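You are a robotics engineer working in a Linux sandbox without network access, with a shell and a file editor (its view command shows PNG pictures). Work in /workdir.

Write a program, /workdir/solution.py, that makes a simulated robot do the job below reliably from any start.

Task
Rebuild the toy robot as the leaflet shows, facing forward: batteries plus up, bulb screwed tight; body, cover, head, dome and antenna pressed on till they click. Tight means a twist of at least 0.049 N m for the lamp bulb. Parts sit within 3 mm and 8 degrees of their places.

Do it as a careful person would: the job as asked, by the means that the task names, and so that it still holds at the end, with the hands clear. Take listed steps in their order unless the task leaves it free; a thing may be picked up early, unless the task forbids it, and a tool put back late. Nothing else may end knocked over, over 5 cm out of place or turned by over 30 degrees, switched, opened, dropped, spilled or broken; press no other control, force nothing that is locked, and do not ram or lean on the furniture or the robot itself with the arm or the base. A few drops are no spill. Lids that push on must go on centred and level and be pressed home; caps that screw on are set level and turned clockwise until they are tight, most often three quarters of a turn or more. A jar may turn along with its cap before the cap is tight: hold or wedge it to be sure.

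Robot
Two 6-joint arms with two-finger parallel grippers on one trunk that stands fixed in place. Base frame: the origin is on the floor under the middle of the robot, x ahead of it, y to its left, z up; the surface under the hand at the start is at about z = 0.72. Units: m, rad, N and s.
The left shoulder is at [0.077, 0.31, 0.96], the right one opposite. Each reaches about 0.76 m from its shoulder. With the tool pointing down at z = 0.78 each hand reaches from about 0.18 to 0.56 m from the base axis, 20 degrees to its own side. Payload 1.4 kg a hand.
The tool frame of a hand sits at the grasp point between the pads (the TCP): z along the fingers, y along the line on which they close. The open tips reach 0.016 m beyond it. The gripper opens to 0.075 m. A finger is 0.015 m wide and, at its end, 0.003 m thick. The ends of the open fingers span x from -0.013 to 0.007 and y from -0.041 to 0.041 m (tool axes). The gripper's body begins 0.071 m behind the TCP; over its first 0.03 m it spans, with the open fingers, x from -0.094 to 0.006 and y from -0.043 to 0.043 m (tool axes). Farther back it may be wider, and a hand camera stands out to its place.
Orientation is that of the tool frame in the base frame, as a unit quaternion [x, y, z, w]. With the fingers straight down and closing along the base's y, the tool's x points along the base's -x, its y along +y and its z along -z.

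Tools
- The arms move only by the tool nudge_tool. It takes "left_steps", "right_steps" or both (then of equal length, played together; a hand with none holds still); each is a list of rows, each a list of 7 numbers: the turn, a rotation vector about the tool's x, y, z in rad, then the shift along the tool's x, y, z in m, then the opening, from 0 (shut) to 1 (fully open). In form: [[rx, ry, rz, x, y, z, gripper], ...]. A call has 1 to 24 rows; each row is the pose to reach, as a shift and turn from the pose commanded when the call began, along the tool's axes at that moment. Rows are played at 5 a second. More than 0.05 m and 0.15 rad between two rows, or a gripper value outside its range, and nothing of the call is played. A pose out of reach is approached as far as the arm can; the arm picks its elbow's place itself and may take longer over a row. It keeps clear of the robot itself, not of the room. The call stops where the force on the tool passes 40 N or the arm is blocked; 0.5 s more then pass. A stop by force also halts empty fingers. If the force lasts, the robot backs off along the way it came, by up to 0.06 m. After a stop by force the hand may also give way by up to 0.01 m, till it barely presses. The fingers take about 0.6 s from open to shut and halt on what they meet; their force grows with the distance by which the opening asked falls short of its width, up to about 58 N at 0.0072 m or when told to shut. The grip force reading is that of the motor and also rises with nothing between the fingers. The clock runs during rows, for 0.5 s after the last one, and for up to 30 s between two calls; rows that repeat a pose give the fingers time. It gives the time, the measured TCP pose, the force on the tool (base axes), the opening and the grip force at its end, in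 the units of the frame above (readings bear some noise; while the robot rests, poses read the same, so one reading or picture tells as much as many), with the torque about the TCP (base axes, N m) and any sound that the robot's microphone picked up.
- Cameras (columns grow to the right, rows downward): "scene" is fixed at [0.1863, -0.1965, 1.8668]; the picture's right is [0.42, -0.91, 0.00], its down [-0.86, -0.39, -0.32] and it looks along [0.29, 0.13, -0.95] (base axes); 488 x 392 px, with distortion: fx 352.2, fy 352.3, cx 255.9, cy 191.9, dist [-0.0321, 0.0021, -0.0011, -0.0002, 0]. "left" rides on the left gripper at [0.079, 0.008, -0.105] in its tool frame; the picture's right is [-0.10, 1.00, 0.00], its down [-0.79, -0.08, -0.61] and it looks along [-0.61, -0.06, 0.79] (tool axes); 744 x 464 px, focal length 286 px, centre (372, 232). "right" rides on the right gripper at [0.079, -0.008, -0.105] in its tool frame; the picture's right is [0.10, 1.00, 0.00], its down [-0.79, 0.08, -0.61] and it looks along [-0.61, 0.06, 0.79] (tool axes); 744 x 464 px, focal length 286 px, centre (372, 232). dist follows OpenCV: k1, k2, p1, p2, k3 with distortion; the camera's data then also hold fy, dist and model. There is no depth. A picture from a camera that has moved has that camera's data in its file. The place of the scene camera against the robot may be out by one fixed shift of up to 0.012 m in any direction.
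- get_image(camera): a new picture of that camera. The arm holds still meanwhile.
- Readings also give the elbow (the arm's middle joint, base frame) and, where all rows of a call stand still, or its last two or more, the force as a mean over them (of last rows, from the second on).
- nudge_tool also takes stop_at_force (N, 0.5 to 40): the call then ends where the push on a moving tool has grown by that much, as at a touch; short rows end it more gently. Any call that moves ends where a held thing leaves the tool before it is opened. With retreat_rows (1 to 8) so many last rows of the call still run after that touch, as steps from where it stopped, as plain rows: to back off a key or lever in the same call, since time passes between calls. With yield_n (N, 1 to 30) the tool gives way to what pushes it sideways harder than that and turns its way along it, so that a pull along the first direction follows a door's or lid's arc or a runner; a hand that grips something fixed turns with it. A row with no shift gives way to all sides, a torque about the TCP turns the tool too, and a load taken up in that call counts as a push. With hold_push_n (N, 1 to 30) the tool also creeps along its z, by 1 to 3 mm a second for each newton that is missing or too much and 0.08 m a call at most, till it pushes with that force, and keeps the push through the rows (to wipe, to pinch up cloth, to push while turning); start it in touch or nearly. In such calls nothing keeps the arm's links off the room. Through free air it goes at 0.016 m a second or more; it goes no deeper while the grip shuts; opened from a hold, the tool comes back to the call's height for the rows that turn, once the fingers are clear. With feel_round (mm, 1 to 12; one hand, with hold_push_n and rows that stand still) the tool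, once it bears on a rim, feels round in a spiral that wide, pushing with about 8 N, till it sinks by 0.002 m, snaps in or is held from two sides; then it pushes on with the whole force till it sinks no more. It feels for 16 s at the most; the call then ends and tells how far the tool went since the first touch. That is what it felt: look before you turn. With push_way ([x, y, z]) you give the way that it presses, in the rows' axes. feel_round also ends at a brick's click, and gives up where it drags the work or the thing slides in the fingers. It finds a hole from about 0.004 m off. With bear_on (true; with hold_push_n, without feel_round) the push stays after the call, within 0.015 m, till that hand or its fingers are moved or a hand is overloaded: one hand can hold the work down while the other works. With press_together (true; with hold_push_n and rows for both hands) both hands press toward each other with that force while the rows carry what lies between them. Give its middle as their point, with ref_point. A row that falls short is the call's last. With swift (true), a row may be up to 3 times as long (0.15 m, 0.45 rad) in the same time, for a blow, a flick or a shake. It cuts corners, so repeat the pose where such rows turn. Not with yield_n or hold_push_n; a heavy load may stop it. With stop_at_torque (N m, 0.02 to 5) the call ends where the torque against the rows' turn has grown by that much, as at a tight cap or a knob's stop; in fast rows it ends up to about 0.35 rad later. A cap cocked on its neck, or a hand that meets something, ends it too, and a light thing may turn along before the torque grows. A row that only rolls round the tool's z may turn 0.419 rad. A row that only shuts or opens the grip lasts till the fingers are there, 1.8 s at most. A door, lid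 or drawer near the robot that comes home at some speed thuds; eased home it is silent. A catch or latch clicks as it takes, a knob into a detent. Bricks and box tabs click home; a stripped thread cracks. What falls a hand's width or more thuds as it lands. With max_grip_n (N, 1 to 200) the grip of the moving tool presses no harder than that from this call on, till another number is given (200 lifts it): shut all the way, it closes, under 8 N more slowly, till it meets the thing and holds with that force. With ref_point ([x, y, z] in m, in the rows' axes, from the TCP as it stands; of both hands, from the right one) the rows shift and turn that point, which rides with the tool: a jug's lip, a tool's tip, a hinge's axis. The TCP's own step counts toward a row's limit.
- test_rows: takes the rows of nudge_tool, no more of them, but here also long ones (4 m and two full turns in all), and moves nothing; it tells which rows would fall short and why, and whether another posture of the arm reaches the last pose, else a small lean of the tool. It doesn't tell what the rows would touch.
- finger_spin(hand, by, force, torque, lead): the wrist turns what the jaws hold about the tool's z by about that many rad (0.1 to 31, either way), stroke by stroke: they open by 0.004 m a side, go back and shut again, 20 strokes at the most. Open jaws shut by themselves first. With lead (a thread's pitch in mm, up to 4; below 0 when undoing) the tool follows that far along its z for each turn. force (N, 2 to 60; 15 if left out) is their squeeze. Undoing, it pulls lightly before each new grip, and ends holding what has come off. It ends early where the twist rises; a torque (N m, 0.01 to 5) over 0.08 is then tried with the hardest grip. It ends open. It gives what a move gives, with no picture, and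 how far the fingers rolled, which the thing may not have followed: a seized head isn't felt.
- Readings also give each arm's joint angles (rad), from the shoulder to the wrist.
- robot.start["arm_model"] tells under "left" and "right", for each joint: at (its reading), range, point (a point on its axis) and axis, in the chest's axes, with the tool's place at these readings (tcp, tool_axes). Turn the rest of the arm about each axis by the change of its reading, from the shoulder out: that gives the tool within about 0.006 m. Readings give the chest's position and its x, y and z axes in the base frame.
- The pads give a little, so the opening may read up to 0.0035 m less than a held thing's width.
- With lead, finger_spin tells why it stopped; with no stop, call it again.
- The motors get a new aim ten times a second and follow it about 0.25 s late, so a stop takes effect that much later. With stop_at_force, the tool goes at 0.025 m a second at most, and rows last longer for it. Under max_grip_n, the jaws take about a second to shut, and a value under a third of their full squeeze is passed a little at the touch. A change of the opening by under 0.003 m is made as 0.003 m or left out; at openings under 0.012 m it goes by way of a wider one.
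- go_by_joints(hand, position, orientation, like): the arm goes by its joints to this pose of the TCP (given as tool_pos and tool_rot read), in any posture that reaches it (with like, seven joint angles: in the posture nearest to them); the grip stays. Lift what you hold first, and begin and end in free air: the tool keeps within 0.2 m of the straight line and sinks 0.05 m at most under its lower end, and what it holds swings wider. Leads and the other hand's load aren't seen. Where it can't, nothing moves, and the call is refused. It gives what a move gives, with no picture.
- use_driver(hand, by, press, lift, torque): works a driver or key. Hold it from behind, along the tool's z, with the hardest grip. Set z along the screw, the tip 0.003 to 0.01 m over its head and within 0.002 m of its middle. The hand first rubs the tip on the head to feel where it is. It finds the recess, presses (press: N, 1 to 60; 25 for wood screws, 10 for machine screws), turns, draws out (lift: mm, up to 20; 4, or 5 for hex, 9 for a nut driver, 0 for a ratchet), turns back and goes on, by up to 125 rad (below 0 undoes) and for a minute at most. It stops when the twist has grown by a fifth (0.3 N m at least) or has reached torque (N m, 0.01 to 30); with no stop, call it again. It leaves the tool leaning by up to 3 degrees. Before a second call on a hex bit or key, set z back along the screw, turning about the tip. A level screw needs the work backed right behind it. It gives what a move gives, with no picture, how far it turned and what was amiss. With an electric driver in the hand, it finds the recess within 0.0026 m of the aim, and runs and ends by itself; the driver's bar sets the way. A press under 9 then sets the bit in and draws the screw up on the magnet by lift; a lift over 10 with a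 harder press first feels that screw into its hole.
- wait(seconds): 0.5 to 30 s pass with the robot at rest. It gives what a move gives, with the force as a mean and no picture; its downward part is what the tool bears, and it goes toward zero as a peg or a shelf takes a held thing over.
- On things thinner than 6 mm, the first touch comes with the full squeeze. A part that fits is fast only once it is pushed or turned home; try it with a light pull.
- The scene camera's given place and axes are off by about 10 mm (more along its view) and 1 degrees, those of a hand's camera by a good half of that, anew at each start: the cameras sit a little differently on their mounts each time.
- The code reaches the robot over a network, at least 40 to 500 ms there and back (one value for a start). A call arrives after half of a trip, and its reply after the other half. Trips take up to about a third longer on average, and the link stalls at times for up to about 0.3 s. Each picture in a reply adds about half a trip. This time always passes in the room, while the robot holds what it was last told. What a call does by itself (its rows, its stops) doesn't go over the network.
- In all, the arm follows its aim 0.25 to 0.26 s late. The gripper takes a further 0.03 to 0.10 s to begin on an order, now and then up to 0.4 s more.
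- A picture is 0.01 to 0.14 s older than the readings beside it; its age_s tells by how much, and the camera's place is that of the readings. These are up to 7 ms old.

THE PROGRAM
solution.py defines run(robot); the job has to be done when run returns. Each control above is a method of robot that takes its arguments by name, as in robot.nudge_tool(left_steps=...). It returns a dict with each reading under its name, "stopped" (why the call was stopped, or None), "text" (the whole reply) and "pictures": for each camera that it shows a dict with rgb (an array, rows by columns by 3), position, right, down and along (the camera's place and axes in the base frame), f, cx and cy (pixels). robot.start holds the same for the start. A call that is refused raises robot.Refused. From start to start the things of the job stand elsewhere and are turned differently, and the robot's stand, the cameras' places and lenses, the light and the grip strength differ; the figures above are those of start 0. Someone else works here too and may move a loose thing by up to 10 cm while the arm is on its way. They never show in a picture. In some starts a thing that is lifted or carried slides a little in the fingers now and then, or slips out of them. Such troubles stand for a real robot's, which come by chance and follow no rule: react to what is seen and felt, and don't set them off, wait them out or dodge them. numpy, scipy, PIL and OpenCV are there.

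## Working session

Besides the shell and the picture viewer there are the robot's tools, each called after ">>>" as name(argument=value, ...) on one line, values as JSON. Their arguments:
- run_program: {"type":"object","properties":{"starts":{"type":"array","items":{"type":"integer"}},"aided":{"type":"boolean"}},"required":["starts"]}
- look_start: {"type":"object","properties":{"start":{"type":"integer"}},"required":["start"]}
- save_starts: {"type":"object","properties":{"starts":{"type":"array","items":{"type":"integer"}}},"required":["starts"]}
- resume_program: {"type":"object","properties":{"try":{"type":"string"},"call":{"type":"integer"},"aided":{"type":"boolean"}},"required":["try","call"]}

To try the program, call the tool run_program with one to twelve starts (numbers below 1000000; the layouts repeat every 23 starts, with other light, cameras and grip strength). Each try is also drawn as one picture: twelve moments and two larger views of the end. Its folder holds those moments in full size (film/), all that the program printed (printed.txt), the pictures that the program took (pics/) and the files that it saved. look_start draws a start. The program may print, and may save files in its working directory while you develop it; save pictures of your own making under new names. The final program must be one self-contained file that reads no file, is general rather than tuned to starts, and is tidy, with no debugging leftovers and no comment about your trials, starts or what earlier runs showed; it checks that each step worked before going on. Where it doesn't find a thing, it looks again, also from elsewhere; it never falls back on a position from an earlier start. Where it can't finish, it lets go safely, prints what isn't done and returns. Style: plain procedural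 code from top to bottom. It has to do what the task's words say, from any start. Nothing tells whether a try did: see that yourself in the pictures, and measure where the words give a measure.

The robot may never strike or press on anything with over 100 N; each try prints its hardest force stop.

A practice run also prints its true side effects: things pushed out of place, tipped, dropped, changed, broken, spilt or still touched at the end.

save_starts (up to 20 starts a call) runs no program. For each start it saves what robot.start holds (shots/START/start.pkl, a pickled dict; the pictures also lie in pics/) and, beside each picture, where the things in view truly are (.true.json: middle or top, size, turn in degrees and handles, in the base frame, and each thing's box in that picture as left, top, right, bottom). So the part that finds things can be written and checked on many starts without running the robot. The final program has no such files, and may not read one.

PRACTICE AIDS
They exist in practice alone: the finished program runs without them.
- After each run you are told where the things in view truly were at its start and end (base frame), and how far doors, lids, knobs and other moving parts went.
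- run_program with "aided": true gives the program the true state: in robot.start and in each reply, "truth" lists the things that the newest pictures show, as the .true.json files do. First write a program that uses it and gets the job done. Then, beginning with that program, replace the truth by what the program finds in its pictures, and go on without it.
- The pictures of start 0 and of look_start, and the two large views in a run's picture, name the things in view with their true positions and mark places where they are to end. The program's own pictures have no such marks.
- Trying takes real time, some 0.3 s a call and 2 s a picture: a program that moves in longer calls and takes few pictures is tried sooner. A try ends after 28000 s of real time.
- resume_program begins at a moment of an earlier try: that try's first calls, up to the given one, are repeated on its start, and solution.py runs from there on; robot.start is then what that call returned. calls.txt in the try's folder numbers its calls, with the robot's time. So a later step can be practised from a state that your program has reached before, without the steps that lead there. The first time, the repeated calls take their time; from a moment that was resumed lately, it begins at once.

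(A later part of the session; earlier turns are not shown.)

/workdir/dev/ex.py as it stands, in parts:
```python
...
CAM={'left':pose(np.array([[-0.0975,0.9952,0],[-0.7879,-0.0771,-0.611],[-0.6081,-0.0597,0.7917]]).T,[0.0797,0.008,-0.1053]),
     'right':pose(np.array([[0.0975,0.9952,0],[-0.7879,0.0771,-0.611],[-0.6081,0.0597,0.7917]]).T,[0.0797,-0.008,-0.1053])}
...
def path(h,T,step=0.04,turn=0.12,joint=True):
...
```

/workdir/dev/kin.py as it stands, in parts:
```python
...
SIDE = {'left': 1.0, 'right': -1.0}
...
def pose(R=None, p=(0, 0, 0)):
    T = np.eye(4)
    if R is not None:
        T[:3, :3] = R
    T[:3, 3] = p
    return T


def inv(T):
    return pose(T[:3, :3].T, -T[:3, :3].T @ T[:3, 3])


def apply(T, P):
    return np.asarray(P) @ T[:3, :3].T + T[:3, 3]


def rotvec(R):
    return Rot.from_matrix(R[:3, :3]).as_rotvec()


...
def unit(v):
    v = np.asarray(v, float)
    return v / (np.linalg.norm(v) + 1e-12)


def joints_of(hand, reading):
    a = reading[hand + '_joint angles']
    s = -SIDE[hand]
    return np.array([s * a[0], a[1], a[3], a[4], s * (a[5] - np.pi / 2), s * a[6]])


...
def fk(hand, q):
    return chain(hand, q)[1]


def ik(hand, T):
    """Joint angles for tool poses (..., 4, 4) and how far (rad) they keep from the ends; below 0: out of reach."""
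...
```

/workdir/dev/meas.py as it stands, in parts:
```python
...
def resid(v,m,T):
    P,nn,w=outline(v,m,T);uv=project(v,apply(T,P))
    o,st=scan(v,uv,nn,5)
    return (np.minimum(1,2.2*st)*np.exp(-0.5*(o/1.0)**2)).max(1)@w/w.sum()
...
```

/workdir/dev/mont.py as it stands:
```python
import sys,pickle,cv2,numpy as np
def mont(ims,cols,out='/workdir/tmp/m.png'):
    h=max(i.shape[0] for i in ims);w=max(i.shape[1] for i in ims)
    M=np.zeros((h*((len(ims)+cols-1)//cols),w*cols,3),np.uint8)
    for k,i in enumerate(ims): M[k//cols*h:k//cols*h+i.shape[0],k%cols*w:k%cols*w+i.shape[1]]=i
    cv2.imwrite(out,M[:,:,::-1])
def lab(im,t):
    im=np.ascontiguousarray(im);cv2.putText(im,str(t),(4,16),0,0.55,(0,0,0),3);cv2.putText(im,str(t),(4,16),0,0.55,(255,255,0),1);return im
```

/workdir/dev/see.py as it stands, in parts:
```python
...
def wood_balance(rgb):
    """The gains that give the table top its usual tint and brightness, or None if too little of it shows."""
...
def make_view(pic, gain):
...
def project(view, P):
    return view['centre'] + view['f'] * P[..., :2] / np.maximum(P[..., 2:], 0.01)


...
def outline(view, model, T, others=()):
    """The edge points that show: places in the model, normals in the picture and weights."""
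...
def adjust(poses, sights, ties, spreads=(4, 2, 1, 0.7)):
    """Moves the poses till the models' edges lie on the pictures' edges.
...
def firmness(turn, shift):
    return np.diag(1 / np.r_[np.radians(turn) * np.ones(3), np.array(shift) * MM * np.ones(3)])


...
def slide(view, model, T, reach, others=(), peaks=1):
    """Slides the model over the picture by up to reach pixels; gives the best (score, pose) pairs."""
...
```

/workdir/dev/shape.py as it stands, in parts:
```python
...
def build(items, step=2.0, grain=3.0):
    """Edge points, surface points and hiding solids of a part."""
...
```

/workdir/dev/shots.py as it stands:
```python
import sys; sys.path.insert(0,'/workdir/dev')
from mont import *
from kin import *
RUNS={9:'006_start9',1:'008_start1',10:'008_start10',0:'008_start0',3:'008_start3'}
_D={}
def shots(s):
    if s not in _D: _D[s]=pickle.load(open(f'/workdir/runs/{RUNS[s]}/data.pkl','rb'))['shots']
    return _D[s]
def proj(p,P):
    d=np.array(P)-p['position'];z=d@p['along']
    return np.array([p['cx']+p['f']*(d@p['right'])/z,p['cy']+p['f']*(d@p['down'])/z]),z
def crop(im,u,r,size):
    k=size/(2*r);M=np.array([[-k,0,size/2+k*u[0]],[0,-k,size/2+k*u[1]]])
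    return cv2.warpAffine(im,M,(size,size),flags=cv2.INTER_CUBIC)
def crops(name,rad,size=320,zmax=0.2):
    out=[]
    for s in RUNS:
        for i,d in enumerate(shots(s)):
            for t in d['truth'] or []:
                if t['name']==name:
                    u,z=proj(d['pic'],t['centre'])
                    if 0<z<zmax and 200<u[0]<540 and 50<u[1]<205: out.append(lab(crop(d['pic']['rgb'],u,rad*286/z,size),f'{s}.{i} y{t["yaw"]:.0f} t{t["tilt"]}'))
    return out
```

View /workdir/tmp/m.png

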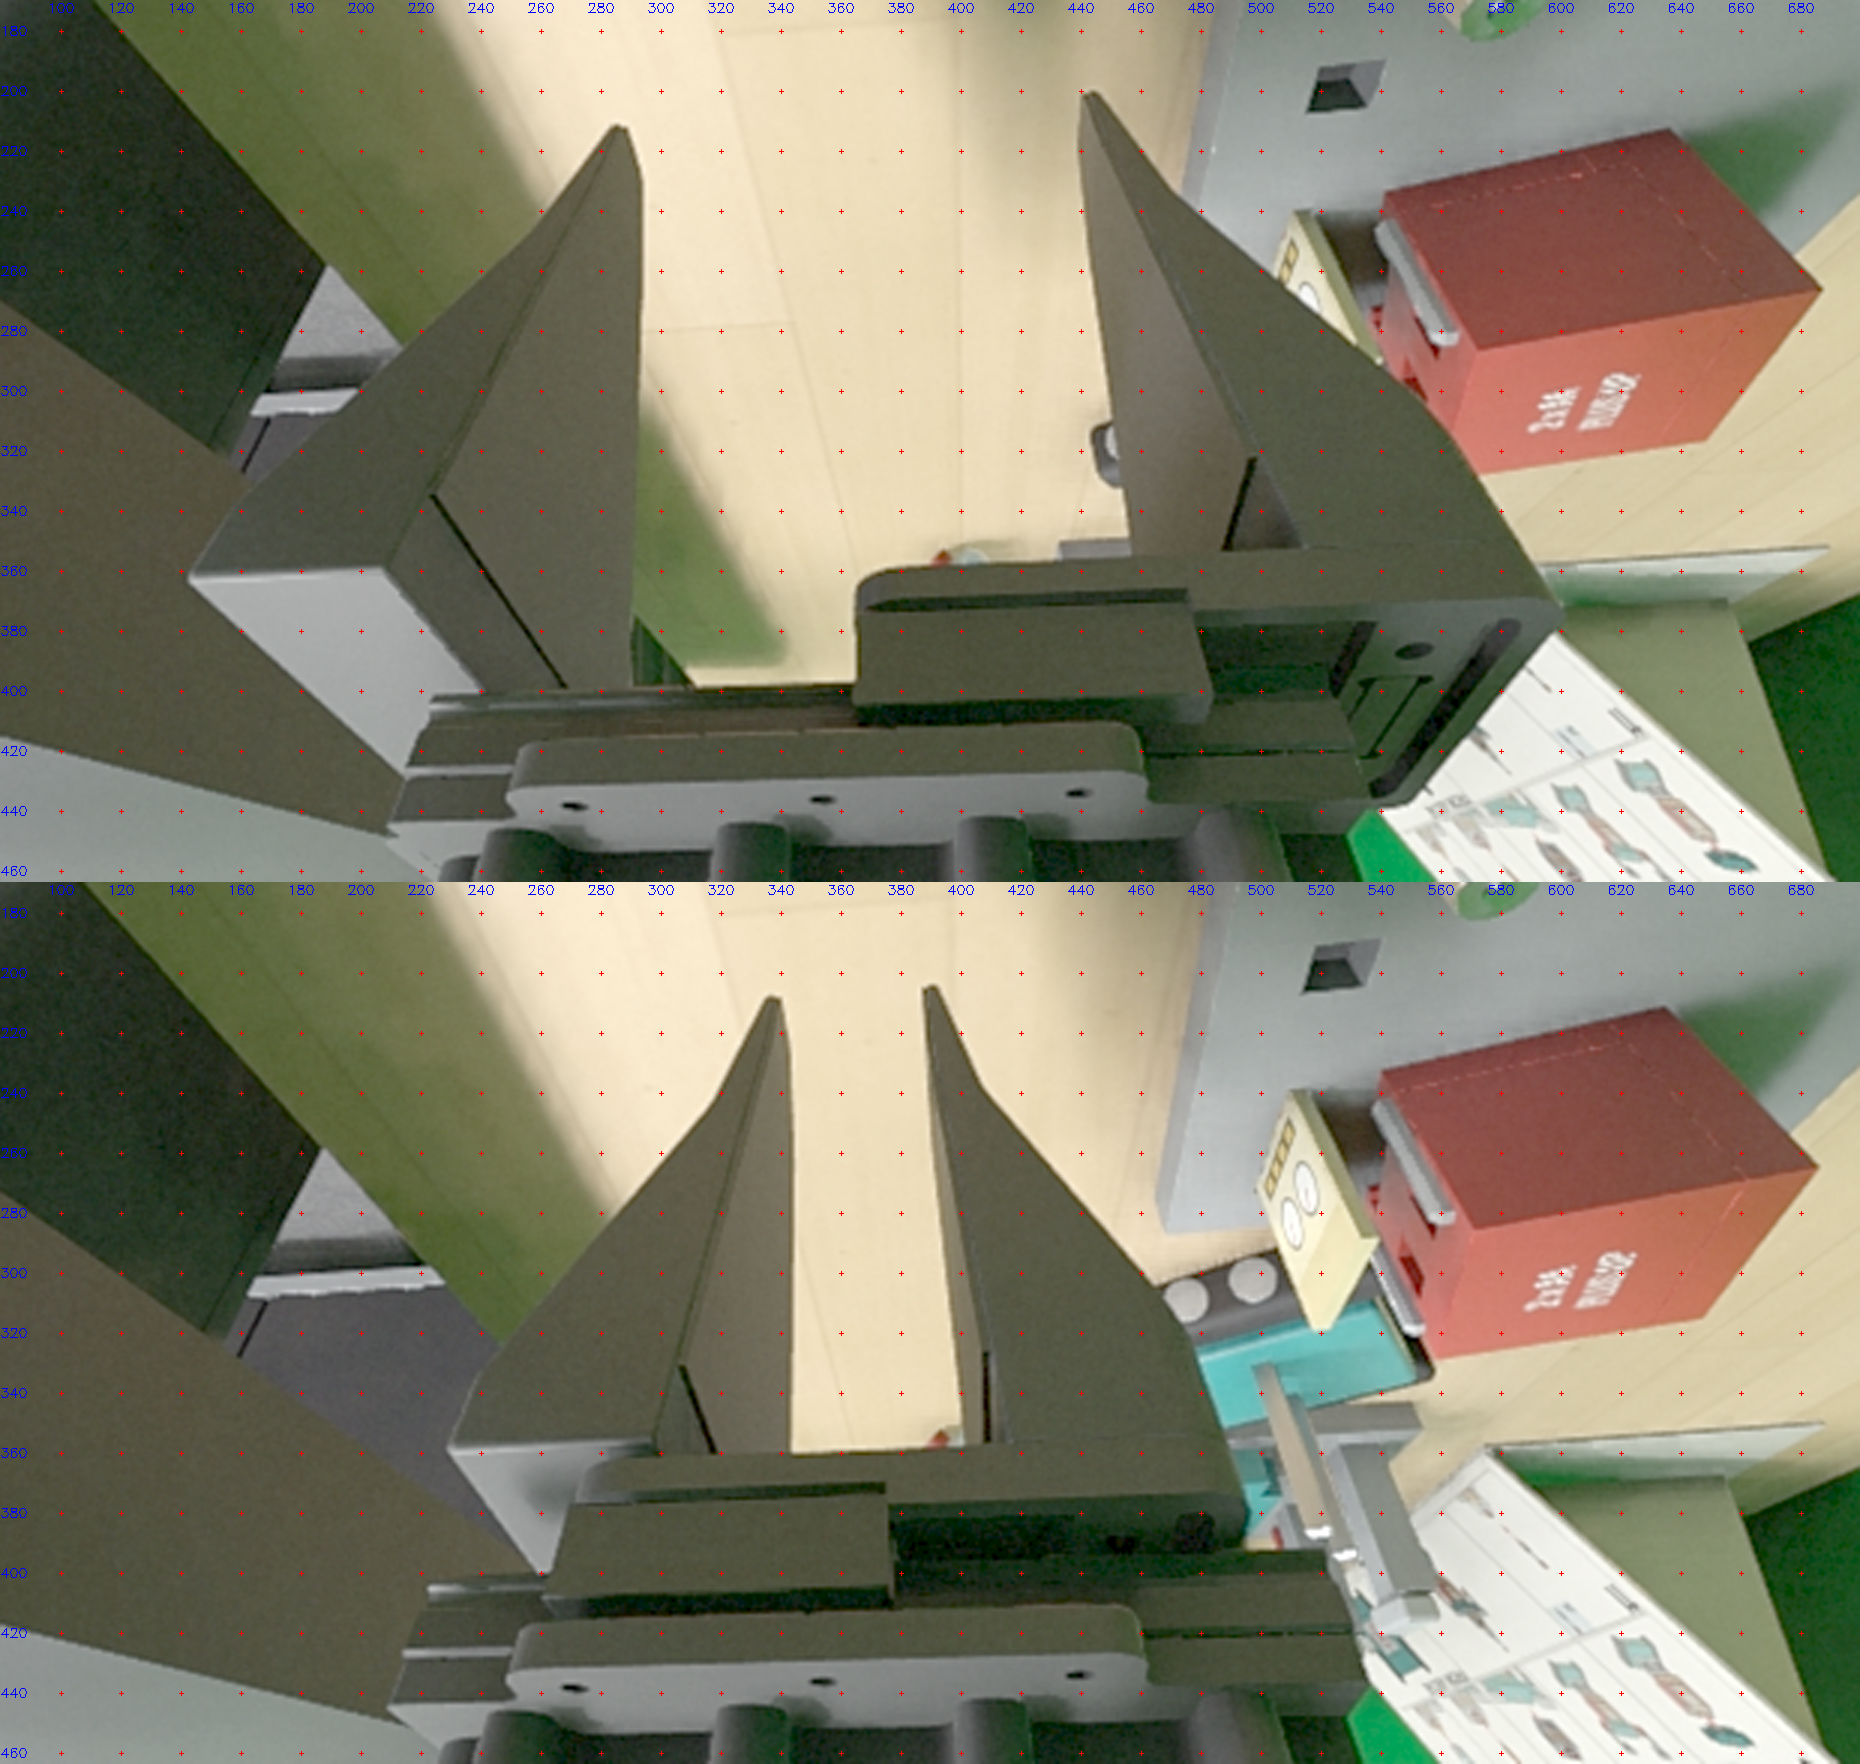

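```bash
cd /workdir && export OMP_NUM_THREADS=1 OPENBLAS_NUM_THREADS=1 && cat > tmp/t3.py <<'E'
import sys; sys.path.insert(0,'/workdir/dev')
from shots import *
from ex import CAM
np.set_printoptions(precision=1,suppress=True)
C=CAM['left']
def tri(s,a,b):
    A=[];B=[]
    for (u,v),w in ((a,74.9),(b,22.9)):
        d=unit(C[:3,:3]@[(u-371.5)/286.3,(v-231.5)/286.3,1]);o=C[:3,3]*1e3-[0,s*w/2,0]
        P=np.eye(3)-np.outer(d,d);A.append(P);B.append(P@o)
    return np.linalg.lstsq(np.vstack(A),np.concatenate(B),rcond=None)[0]
for n,s,a,b in [('tip',-1,(286,211.5),(337.5,208)),('far tip',-1,(293.5,229),(343,226)),('kink',-1,(261,245),(319,242)),('base out',-1,(143,362),(230,358)),('base in',-1,(208,358.5),(297,355)),('pad end',-1,(223.5,334.5),(306.5,331)),
 ('tip',1,(443.5,200.3),(390,204.3)),('kink',1,(470,234),(408,238)),('kink2',1,(563,316),(476,321)),('pad end',1,(497,322.5),(408.5,326)),('plate in',1,(365,358),(273,361)),('plate out',1,(596,370),(494,373)),('carriage',1,(475.5,366.5),(375,369.5)),('hole',1,(551,386.5),(453.5,390))]: print(n,s,tri(s,a,b))
import glob,os
ims=[]
for s in range(23):
    st=pickle.load(open(f'/workdir/shots/{s}/start.pkl','rb'))
    im=st['pictures']['left']['rgb'];ims.append(lab((255*np.clip(im[150:400,130:610]/200.,0,1)**0.5).astype(np.uint8),s))
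    for p in ((286-130,211-150),(443-130,200-150)): cv2.drawMarker(ims[-1],p,(255,0,0),0,9)
mont(ims[:16],4)
E
python tmp/t3.py
```

```text
tip -1 [ 4.6 -4.8 13.9]
far tip -1 [-6.1 -3.7 13.3]
kink -1 [  2.6 -11.1  -9. ]
base out -1 [  6.2 -28.  -63. ]
base in -1 [  5.8  -8.8 -62.8]
pad end -1 [  5.6  -7.5 -55.1]
tip 1 [ 3.7 -1.8 14.1]
kink 1 [  1.7   4.5 -10.5]
kink2 1 [  0.9  21.3 -52.1]
pad end 1 [  3.7   0.3 -54.6]
plate in 1 [  4.7 -38.6 -64. ]
plate out 1 [  0.1  21.6 -68. ]
carriage 1 [  4.9  -9.9 -67.9]
hole 1 [ -5.1  11.  -69.6]
```

View /workdir/tmp/m.png

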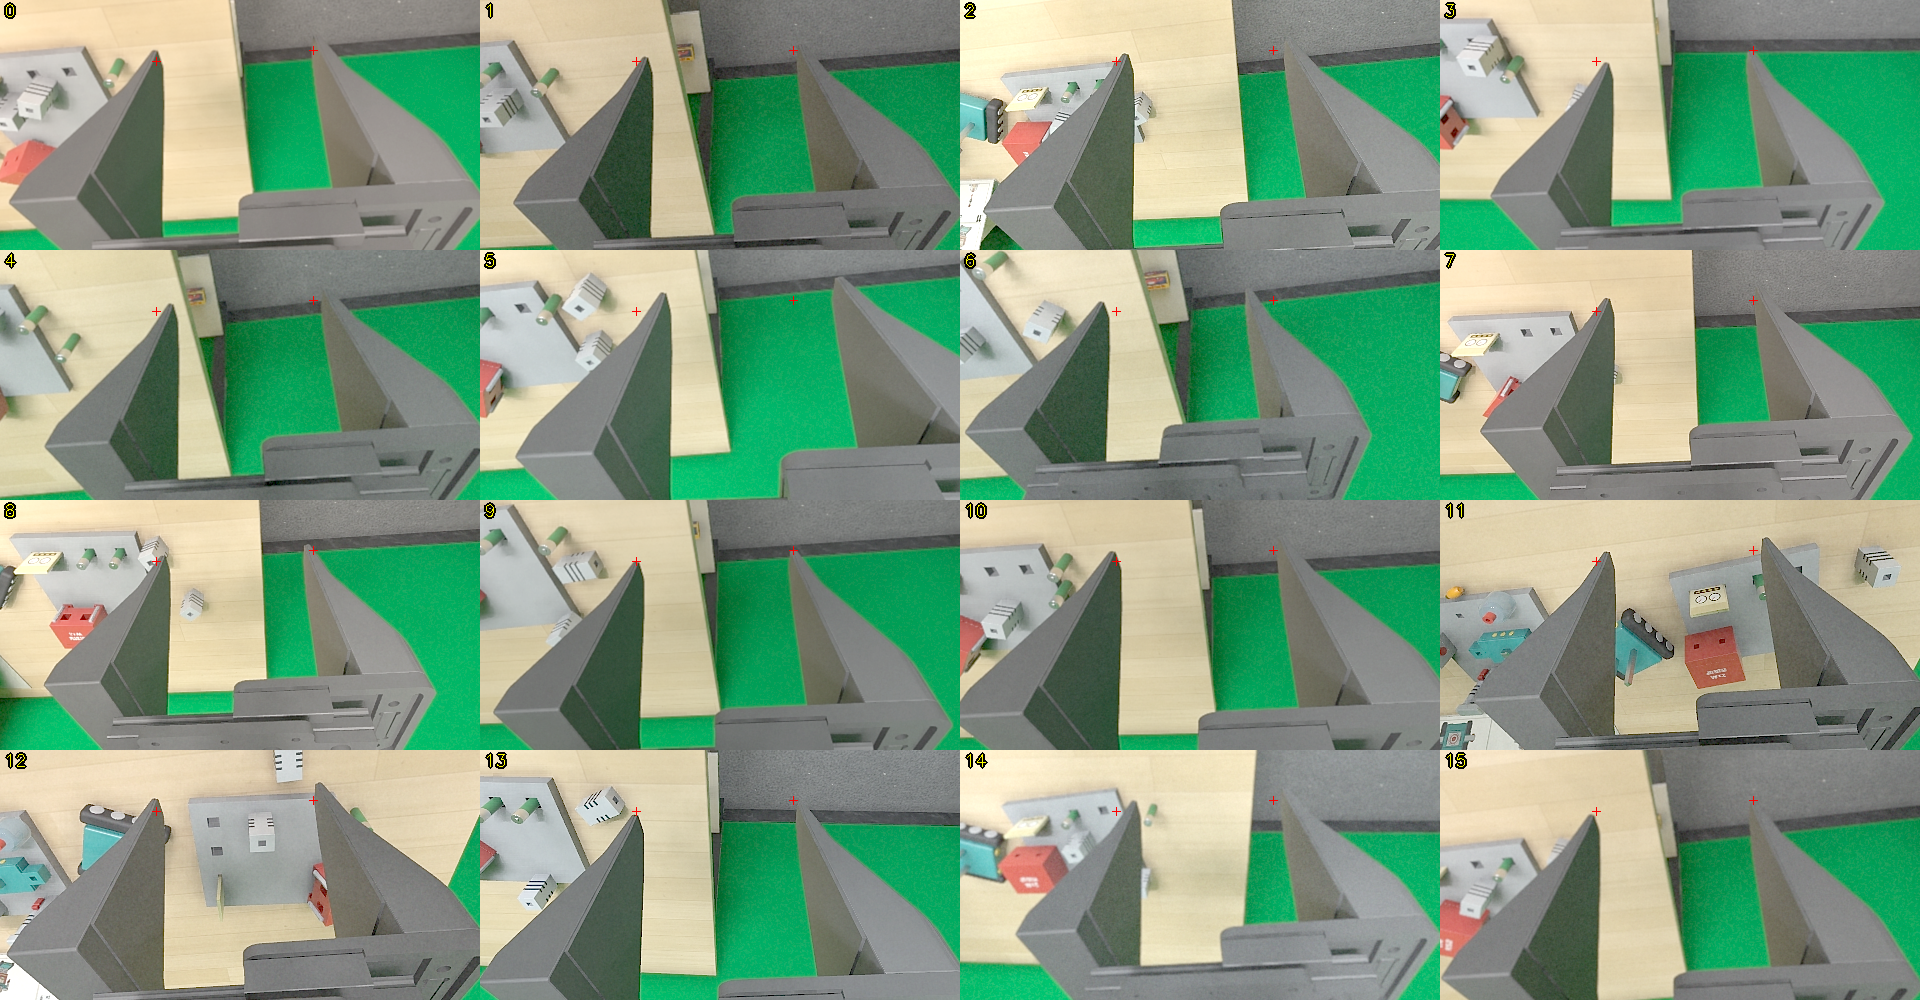

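```bash
cd /workdir && export OMP_NUM_THREADS=1 OPENBLAS_NUM_THREADS=1 && cat > tmp/t3.py <<'E'
import sys; sys.path.insert(0,'/workdir/dev')
from shots import *
from ex import CAM
np.set_printoptions(precision=1,suppress=True,linewidth=170)
for run,h in ((9,'left'),(9,'right'),(0,'left'),(0,'right')):
    S=[d for d in pickle.load(open(f'/workdir/runs/009_start{run}/data.pkl','rb'))['shots'] if d['tag']=='fingers' and d['cam']==h][:3]
    C=CAM[h];o=C[:3,3]*1e3
    print(run,h,[round(d['r'][h+'_gripper_width']*1e3,1) for d in S])
    for a in (33,34,36,38,40,43,46,50,54,58):
        e=np.array([-np.sin(np.radians(a)),0,np.cos(np.radians(a))]);t=np.arange(-0.9,0.9,0.0005)
        D=(e+t[:,None]*[0,1,0])@C[:3,:3];uv=(D[:,:2]/D[:,2:]*286.3+[371.5,231.5]).astype(np.float32)
        E=[]
        for d in S:
            g=cv2.remap(d['pic']['rgb'][:,:,0].astype(np.float32),uv[None],None,cv2.INTER_LINEAR)[0]
            c=np.argmin(np.abs(t+o[1]/140+0.0));c+=np.argmax(g[c-60:c+60])-60
            br=np.median(g[c-20:c+20]);m=g<0.62*br
            i=np.flatnonzero(np.diff(m.astype(int)));l=i[i<c][-2:];r=i[i>c][:2]
            E.append(t[np.r_[l,r]] if len(l)==2==len(r) else np.full(4,np.nan))
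        E=np.array(E);w=np.array([d['r'][h+'_gripper_width']*500 for d in S])
        out=[]
        for l,r in ((1,2),(0,3)):
            half=(E[:,r]-E[:,l])/2;k=np.polyfit(w,half,1) if np.isfinite(half).all() else [np.nan]*2
            L=1/k[0];out.append([o[0]+L*e[0],k[1]*L,o[2]+L*e[2],o[1]+L*np.mean(E[:,r]+E[:,l])/2])
        print(a,np.array(out[0]),np.array(out[1]))
E
python tmp/t3.py 2>&1 | grep -v Warn
```

```text
9 left [74.9, 44.9, 22.9]
33 [-9.9  2.6 32.7 -6.7] [-6.8  6.2 27.9 -6.8]
34 [-1.9  0.4 15.7 -3.8] [ 5.5  3.9  4.8 -3.5]
36 [-7.5  0.3 14.8 -3.8] [ 5.5  5.3 -3.2 -3.6]
38 [nan nan nan nan] [nan nan nan nan]
40 [nan nan nan nan] [nan nan nan nan]
43 [nan nan nan nan] [nan nan nan nan]
46 [nan nan nan nan] [nan nan nan nan]
50 [nan nan nan nan] [nan nan nan nan]
54 [nan nan nan nan] [nan nan nan nan]
58 [nan nan nan nan] [nan nan nan nan]
9 right [74.7, 44.7, 22.7]
33 [ 1.5  0.1 15.2  6.4] [ 4.8  3.4 10.   6.1]
34 [-1.4  0.1 14.9  6.4] [4.9 4.2 5.7 6.1]
36 [-7.   0.  14.   6.4] [ 4.4  5.7 -1.7  6.2]
38 [-10.1  -0.1   9.7   6.2] [ 4.9  6.9 -9.6  6.2]
40 [nan nan nan nan] [nan nan nan nan]
43 [nan nan nan nan] [nan nan nan nan]
46 [nan nan nan nan] [nan nan nan nan]
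50 [nan nan nan nan] [nan nan nan nan]
54 [nan nan nan nan] [nan nan nan nan]
58 [nan nan nan nan] [nan nan nan nan]
0 left [74.5, 45.4, 22.4]
33 [ 0.4  0.4 16.8 -2.7] [11.7  5.3 -0.6 -2. ]
34 [-1.5  0.3 15.1 -2.6] [11.5  6.  -4.2 -2.1]
36 [nan nan nan nan] [nan nan nan nan]
38 [nan nan nan nan] [nan nan nan nan]
40 [nan nan nan nan] [nan nan nan nan]
43 [nan nan nan nan] [nan nan nan nan]
46 [nan nan nan nan] [nan nan nan nan]
50 [nan nan nan nan] [nan nan nan nan]
54 [nan nan nan nan] [nan nan nan nan]
58 [nan nan nan nan] [nan nan nan nan]
0 right [75.0, 45.1, 23.0]
33 [ 1.3  0.1 15.5  1.6] [5.7 3.7 8.7 1.3]
34 [-2.1  0.3 16.   1.6] [5.4 4.6 4.8 1.3]
36 [-6.8  0.  13.7  1.4] [ 5.3  6.  -2.8  1.3]
38 [nan nan nan nan] [nan nan nan nan]
40 [nan nan nan nan] [nan nan nan nan]
43 [nan nan nan nan] [nan nan nan nan]
46 [nan nan nan nan] [nan nan nan nan]
50 [nan nan nan nan] [nan nan nan nan]
54 [nan nan nan nan] [nan nan nan nan]
58 [nan nan nan nan] [nan nan nan nan]
```

```bash
cd /workdir && export OMP_NUM_THREADS=1 OPENBLAS_NUM_THREADS=1 && cat > tmp/fing.py <<'E'
import sys; sys.path.insert(0,'/workdir/dev')
from meas import *
from ex import CAM
from scipy.optimize import least_squares
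P=dict(x0=5.0,xb=5.5,xt=-6.3,t0=2.7,zk=-9.5,tk=7.3,z2=-52,t2=24.5,tb=24.7,i1=1.0,ib=4.0,xk=-22,x2=-62,fi=0.0,fi2=1.0)
ZT=15.0;ZB=-62
def items(p,w):
    g=type('G',(),p);L=[]
    for s in (-1,1):
        secs=[[(g.x0,0.1,ZT),(g.x0,g.t0,ZT),(g.xt,0.1,ZT),(g.xt,g.t0,ZT)],[(g.x0,g.i1,g.zk),(g.x0,g.tk,g.zk),(g.xk,g.fi,g.zk),(g.xk,g.tk-2,g.zk)],
          [(g.xb,g.ib,g.z2),(g.xb,g.t2,g.z2),(g.x2,g.fi2,g.z2),(g.x2,g.t2-6,g.z2)]]
        for a,b in zip(secs,secs[1:]): L.append(dict(points=(np.array(a+b)+[0,w/2,0])*[1,s,1]*MM,colour='dark',smooth=True))
    return L
sets=[]
for run in ('009_start9','009_start0','008_start1','008_start10','008_start3'):
    A=pickle.load(open(f'/workdir/runs/{run}/data.pkl','rb'))['shots']
    for h in SIDE:
        S=[d for d in A if d['tag']=='fingers' and d['cam']==h][:3]
        if S: sets.append((run,h,[(make_view(d['pic'],wood_balance(d['pic']['rgb'])),d['r'][h+'_gripper_width']*1e3) for d in S]))
def own(p,w):
    m=build(items(p,w));E=m['edges'];m['edges']=E[(E[:,2]>-0.05)&(E[:,0]>-0.04)];return m
Ts={}
for run,h,V in sets:
    m=own(P,V[0][1]);c=[]
    for d in np.arange(-15,16,5):
        for a in (-0.02,0,0.02): c+=slide(V[0][0],m,pose(None,[0,0,d*MM])@inv(CAM[h]),70)
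    Ts[run,h]=max(c,key=lambda c:c[0])[1]
def val(p,spreads=(1.5,1.0)):
    tot=[]
    for run,h,V in sets:
        ms=[own(p,w) for v,w in V]
        poses,f,C=adjust({'m':Ts[run,h]},[(v,m,[('m',False)],[]) for (v,w),m in zip(V,ms)],[([('m',False)],inv(CAM[h]),firmness(0.6,8))],spreads)
        Ts[run,h]=poses['m'];tot+=[resid(v,m,poses['m']) for (v,w),m in zip(V,ms)]
    return np.mean(tot)
print(val(P,(5,4,3,2,1.5,1)))
for st in (1,0.5,0.25):
    best=val(P)
    for k in P:
        for sg in (1,-1):
            ok=False
            for _ in range(4):
                q=dict(P);q[k]=round(P[k]+sg*st*(3 if k in('xk','x2','zk','z2') else 0.6),2);x=val(q)
                if x>best+3e-4: best=x;P[k]=q[k];ok=True
                else: break
            if ok: break
    print(best,P,flush=True)
ims=[]
for run,h,V in sets:
    D=inv(Ts[run,h]);print(run,h,np.degrees(rotvec(inv(CAM[h])@D)),(D[:3,3]-CAM[h][:3,3])*1e3)
    v,w=V[len(ims)%2];m=own(P,w);im=cv2.resize((255*np.clip(v['rgb'][170:370,150:590]/200.,0,1)**0.5).astype(np.uint8),None,fx=2,fy=2,interpolation=cv2.INTER_CUBIC)
    for p in project(v,apply(Ts[run,h],outline(v,m,Ts[run,h])[0])): cv2.circle(im,tuple(np.round((p-[150,170]+.25)*16).astype(int).tolist()),10,(255,0,0),-1,cv2.LINE_AA,3)
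    ims.append(im)
mont(ims[:6],2)
E
time python tmp/fing.py
```

```text
0.6978561557494151
0.7221990177561836 {'x0': 5.0, 'xb': 6.1, 'xt': -8.1, 't0': 2.7, 'zk': -9.5, 'tk': 7.3, 'z2': -52, 't2': 24.5, 'tb': 24.7, 'i1': 1.0, 'ib': 4.0, 'xk': -22, 'x2': -56, 'fi': 0.0, 'fi2': 2.2}
0.7509645587382711 {'x0': 5.0, 'xb': 7.3, 'xt': -7.2, 't0': 2.7, 'zk': -9.5, 'tk': 7.3, 'z2': -52, 't2': 24.5, 'tb': 24.7, 'i1': 1.0, 'ib': 4.3, 'xk': -23.5, 'x2': -56, 'fi': 0.3, 'fi2': 2.2}
0.7632007564548949 {'x0': 5.3, 'xb': 7.75, 'xt': -7.2, 't0': 2.7, 'zk': -8.75, 'tk': 7.3, 'z2': -51.25, 't2': 24.5, 'tb': 24.7, 'i1': 1.15, 'ib': 4.3, 'xk': -23.5, 'x2': -56, 'fi': 0.3, 'fi2': 2.35}
009_start9 left [-2.3244  0.1489 -0.4762] [5.5064 3.7399 4.6636]
009_start9 right [-2.6848  0.1129 -0.3652] [ 6.1622 -7.1904  4.2484]
009_start0 left [-2.8486 -0.1725  0.6082] [-0.48    3.2835  4.3328]
009_start0 right [-2.522  -0.0392 -0.4667] [ 4.9733 -1.8832  3.7296]
008_start1 left [-2.4943  0.6658  0.095 ] [ 5.222  -1.7606  1.4055]
008_start1 right [-2.6557 -0.2417  0.4943] [ 3.9135 -9.0275  0.4584]
008_start10 left [-3.2253 -0.3014  0.0688] [-2.9797  2.6555 10.7406]
008_start10 right [-2.5006  0.2707 -0.6489] [ 5.6541 -8.1791  8.0074]
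008_start3 left [-2.8363  0.1449 -0.1233] [14.2777  2.8038 -4.4156]
008_start3 right [-2.5633  0.0917 -0.3042] [3.6087 1.5115 0.3749]
real	0m51.117s
user	0m50.262s
sys	0m0.820s
```

View /workdir/tmp/m.png

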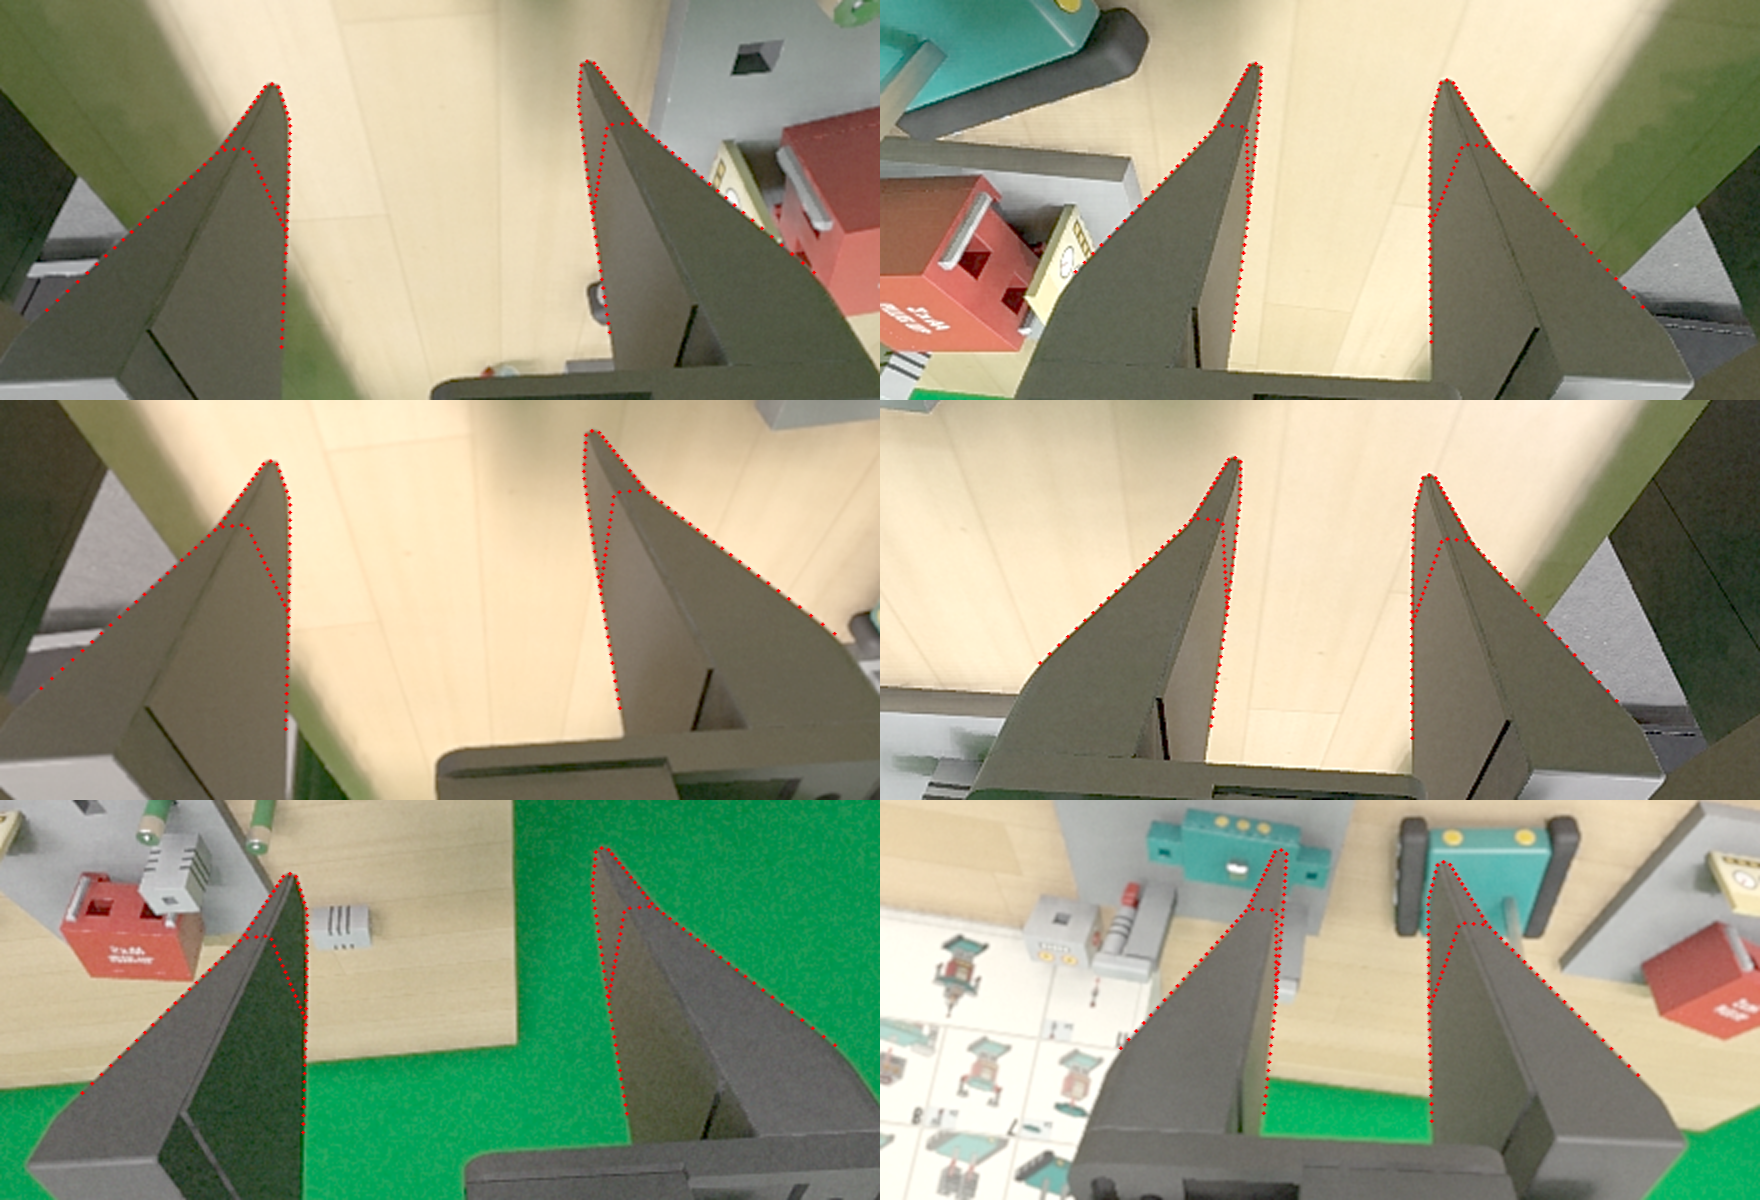

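```bash
cd /workdir && export OMP_NUM_THREADS=1 OPENBLAS_NUM_THREADS=1 && python - <<'E'
import re
s=open('tmp/fing.py').read()
s=s.replace("P=dict(x0=5.0,xb=5.5,xt=-6.3,t0=2.7,zk=-9.5,tk=7.3,z2=-52,t2=24.5,tb=24.7,i1=1.0,ib=4.0,xk=-22,x2=-62,fi=0.0,fi2=1.0)","P=dict(x0=5.8,xb=5.0,xt=-6.5,t0=2.7,zk=-8.75,tk=7.3,z2=-51.25,t2=24.5,i1=1.15,ib=4.3,xk=-24,x2=-58,fi=0.3,fi2=2.35,xo=5.0,zt=14.5)")
s=s.replace("(g.xt,0.1,ZT),(g.xt,g.t0,ZT)","(g.xt,0.1,g.zt),(g.xt,g.t0,g.zt)").replace("(g.x0,g.i1,g.zk),(g.x0,g.tk,g.zk)","(g.xo,g.i1,g.zk),(g.xo,g.tk,g.zk)")
s=s.replace("(E[:,0]>-0.04)]","(E[:,0]>-0.04)&(np.abs(E[:,2]-p['zk']*MM)>1e-5)]").replace("firmness(0.6,8)","firmness([0.5,0.03,0.5],8)")
s=s.replace("for st in (1,0.5,0.25)","for st in (1,0.5,0.5,0.25)")
open('tmp/fing.py','w').write(s)
E
time python tmp/fing.py
```

```text
0.8858600233389586
0.8987828184131409 {'x0': 5.8, 'xb': 5.0, 'xt': -6.5, 't0': 2.7, 'zk': -8.75, 'tk': 7.3, 'z2': -51.25, 't2': 24.5, 'i1': 1.75, 'ib': 4.3, 'xk': -27, 'x2': -58, 'fi': 0.9, 'fi2': 1.75, 'xo': 5.0, 'zt': 14.5}
0.916938397277411 {'x0': 5.8, 'xb': 5.3, 'xt': -7.1, 't0': 3.0, 'zk': -8.75, 'tk': 7.3, 'z2': -51.25, 't2': 24.5, 'i1': 1.75, 'ib': 4.3, 'xk': -28.5, 'x2': -58, 'fi': 0.9, 'fi2': 2.05, 'xo': 5.0, 'zt': 14.8}
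0.9169169551136852 {'x0': 5.8, 'xb': 5.3, 'xt': -7.1, 't0': 3.0, 'zk': -8.75, 'tk': 7.3, 'z2': -51.25, 't2': 24.5, 'i1': 1.75, 'ib': 4.3, 'xk': -28.5, 'x2': -58, 'fi': 0.9, 'fi2': 2.05, 'xo': 5.0, 'zt': 14.8}
0.9239204837971985 {'x0': 5.8, 'xb': 5.3, 'xt': -7.1, 't0': 3.0, 'zk': -9.5, 'tk': 7.45, 'z2': -51.25, 't2': 24.5, 'i1': 1.75, 'ib': 4.3, 'xk': -29.25, 'x2': -58, 'fi': 0.9, 'fi2': 2.2, 'xo': 5.0, 'zt': 14.95}
009_start9 left [-0.0132  0.2388 -0.7136] [1.2302 3.1346 1.6958]
009_start9 right [-0.0004 -0.0007 -0.03  ] [ 1.3556 -6.4026  0.7779]
009_start0 left [-0.0026 -0.2051  0.3235] [-5.5887  2.8366  0.9924]
009_start0 right [ 0.0186 -0.0078 -0.2362] [ 0.2939 -1.4892  0.4287]
008_start1 left [ 0.0403  0.5956 -0.1029] [ 0.4426 -2.0595 -1.9853]
008_start1 right [-0.0199 -0.3024  0.6993] [-1.0187 -8.504  -2.9154]
008_start10 left [-0.0579 -0.3722 -0.1655] [-8.1991  2.3214  7.2148]
008_start10 right [ 0.0141  0.1488 -0.3212] [ 1.2726 -7.4151  4.7311]
008_start3 left [-0.02    0.136  -0.4084] [ 8.8053  2.2732 -8.4943]
008_start3 right [-0.0021  0.1648 -0.0801] [-1.3534  1.8169 -2.6668]
real	1m5.477s
user	1m4.714s
sys	0m0.744s
```

```bash
cd /workdir && export OMP_NUM_THREADS=1 OPENBLAS_NUM_THREADS=1 && cat > tmp/t2.py <<'E'
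import sys; sys.path.insert(0,'/workdir/dev')
from shots import *
np.set_printoptions(precision=3,suppress=True,linewidth=170)
def meas(h,r): return pose(Rot.from_quat(r[h+'_tool_rot']).as_matrix(),r[h+'_tool_pos'])
def jac(h,q):
    T=fk(h,q);J=np.zeros((6,6))
    for i in range(6):
        U=fk(h,q+np.eye(6)[i]*1e-5);J[:3,i]=(U[:3,3]-T[:3,3])/1e-5;J[3:,i]=rotvec(U@inv(T))/1e-5
    return J
def fine(h,r):
    q=joints_of(h,r);M=meas(h,r);T=fk(h,q);J=jac(h,q);e=np.r_[M[:3,3]-T[:3,3],rotvec(M@inv(T))]
    A=np.vstack([J[:3]/0.00005,J[3:]/0.0007,np.eye(6)/0.0007]);b=np.r_[e[:3]/0.00005,e[3:]/0.0007,np.zeros(6)]
    return q+np.linalg.lstsq(A,b,rcond=None)[0]
for s in (9,0):
  L=[l for l in pickle.load(open(f'/workdir/runs/009_start{s}/data.pkl','rb'))['log'] if l.get('tag') in('loop','still','wait')]
  for h in SIDE:
    Q=np.array([fine(h,l['r']) for l in L])*1e3;C=np.array([ik(h,l['cmd'][h])[0] for l in L])*1e3;t=np.array([l['r']['t'] for l in L])
    out=[]
    for j in range(6):
        dq=np.diff(Q[:,j]);u=(C[1:,j]+C[:-1,j])/2-Q[:-1,j];dt=np.diff(t)
        ok=np.abs(dq)<2.2
        k=np.polyfit(u[ok],dq[ok]/dt[ok],1)
        pre=(C[1:,j]-Q[:-1,j]);post=C[1:,j]-Q[1:,j]
        sl=np.abs(dq)>3
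        out.append([k[0],pre[sl&(dq>0)].min(initial=99),pre[sl&(dq<0)].max(initial=-99),post.max(),post.min(),post[sl&(dq>0)].mean(),post[sl&(dq<0)].mean()])
    print(s,h);print(np.array(out).T)
E
python tmp/t2.py 2>/dev/null
```

```text
9 left
[[  0.042   0.012   0.025   0.036   0.058   0.055]
 [  2.477  26.211  14.72   16.868  14.958  12.973]
 [-10.661 -29.775 -22.656 -15.296 -12.82  -15.919]
 [ 10.332  25.382  18.727  17.76   14.687  14.67 ]
 [-11.739 -30.253 -24.892 -17.583 -16.664 -15.18 ]
 [  3.221  22.121  11.486  12.522   9.169   8.282]
 [ -6.279 -24.089 -17.173 -10.975 -10.242 -10.932]]
9 right
[[  0.069   0.018   0.03    0.064   0.053   0.085]
 [  4.676  20.562   9.285  11.753  11.943  13.968]
 [ -2.209 -26.564 -19.271 -10.938 -11.751  -7.037]
 [ 10.666  25.688  16.634  16.35   17.347  19.031]
 [-10.295 -27.385 -20.979 -15.442 -15.789 -16.082]
 [  5.178  16.001   8.248   7.67   11.211  10.812]
 [ -4.283 -19.32  -11.606  -9.016  -9.814  -9.861]]
0 left
[[  0.08    0.02    0.045   0.057   0.037   0.082]
 [  7.419  18.015  17.248   9.933  16.252  12.962]
 [ -7.468 -29.002 -16.109 -18.14  -15.791 -11.818]
 [  9.634  20.524  19.254  16.768  17.27   13.677]
 [ -9.486 -29.934 -19.496 -19.096 -18.516 -12.957]
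 [  4.678  15.64   11.252   7.998  11.969   7.629]
 [ -3.037 -23.942 -13.426 -12.669 -13.596  -8.2  ]]
0 right
[[  0.094   0.014   0.02    0.028   0.046   0.107]
 [  3.097  21.029  14.591   9.396  14.417  11.391]
 [ -6.705 -29.922 -13.706 -13.818  -9.665 -10.552]
 [ 11.786  23.799  21.432  11.815  14.612  15.606]
 [ -8.509 -29.742 -19.049 -17.1   -10.748 -10.829]
 [  5.48   19.471  12.443   6.878   9.994   8.605]
 [ -4.24  -25.812 -10.57  -12.459  -6.908  -5.837]]
```

```bash
cd /workdir
export OMP_NUM_THREADS=1 OPENBLAS_NUM_THREADS=1 && cat > tmp/t3.py <<'E'
import sys; sys.path.insert(0,'/workdir/dev')
from shots import *
from ex import CAM
ims=crops('robot body',0.06,size=380,zmax=0.22)[:15]
mont(ims,5)
np.set_printoptions(precision=5,suppress=True)
for s in RUNS:
  for h in SIDE:
    M=[]
    for d in shots(s):
        if d['cam']!=h: continue
        p=d['pic'];r=d['r'];T=pose(Rot.from_quat(r[h+'_tool_rot']).as_matrix(),r[h+'_tool_pos'])
        C=pose(Rot.from_matrix(np.array([p['right'],p['down'],p['along']]).T).as_matrix(),p['position']);D=inv(T)@C
        M.append(np.r_[rotvec(D),D[:3,3]])
    print(s,h,np.median(M,0),p['f'],p['cx'],p['cy'])
E
python tmp/t3.py
```

```text
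9 left [-0.51321 -0.55413  1.59828  0.07827  0.00828 -0.104  ] 286.3 372.0 232.0
9 right [-0.53658 -0.48674  1.41146  0.07775 -0.00719 -0.10432] 286.3 372.0 232.0
1 left [-0.49962 -0.54725  1.60266  0.07897  0.00729 -0.10458] 286.3 372.0 232.0
1 right [-0.53536 -0.48642  1.41574  0.0789  -0.00697 -0.10554] 286.3 372.0 232.0
10 left [-0.50678 -0.54822  1.60206  0.07799  0.00897 -0.10401] 286.3 372.0 232.0
10 right [-0.54397 -0.4888   1.41383  0.07693 -0.0081  -0.10396] 286.3 372.0 232.0
0 left [-0.50114 -0.55178  1.60052  0.07804  0.0086  -0.10455] 286.3 372.0 232.0
0 right [-0.53635 -0.4934   1.41327  0.07727 -0.00815 -0.10451] 286.3 372.0 232.0
3 left [-0.50197 -0.54981  1.60216  0.07791  0.0085  -0.10374] 286.3 372.0 232.0
3 right [-0.54494 -0.49166  1.41588  0.07699 -0.0071  -0.10365] 286.3 372.0 232.0
```

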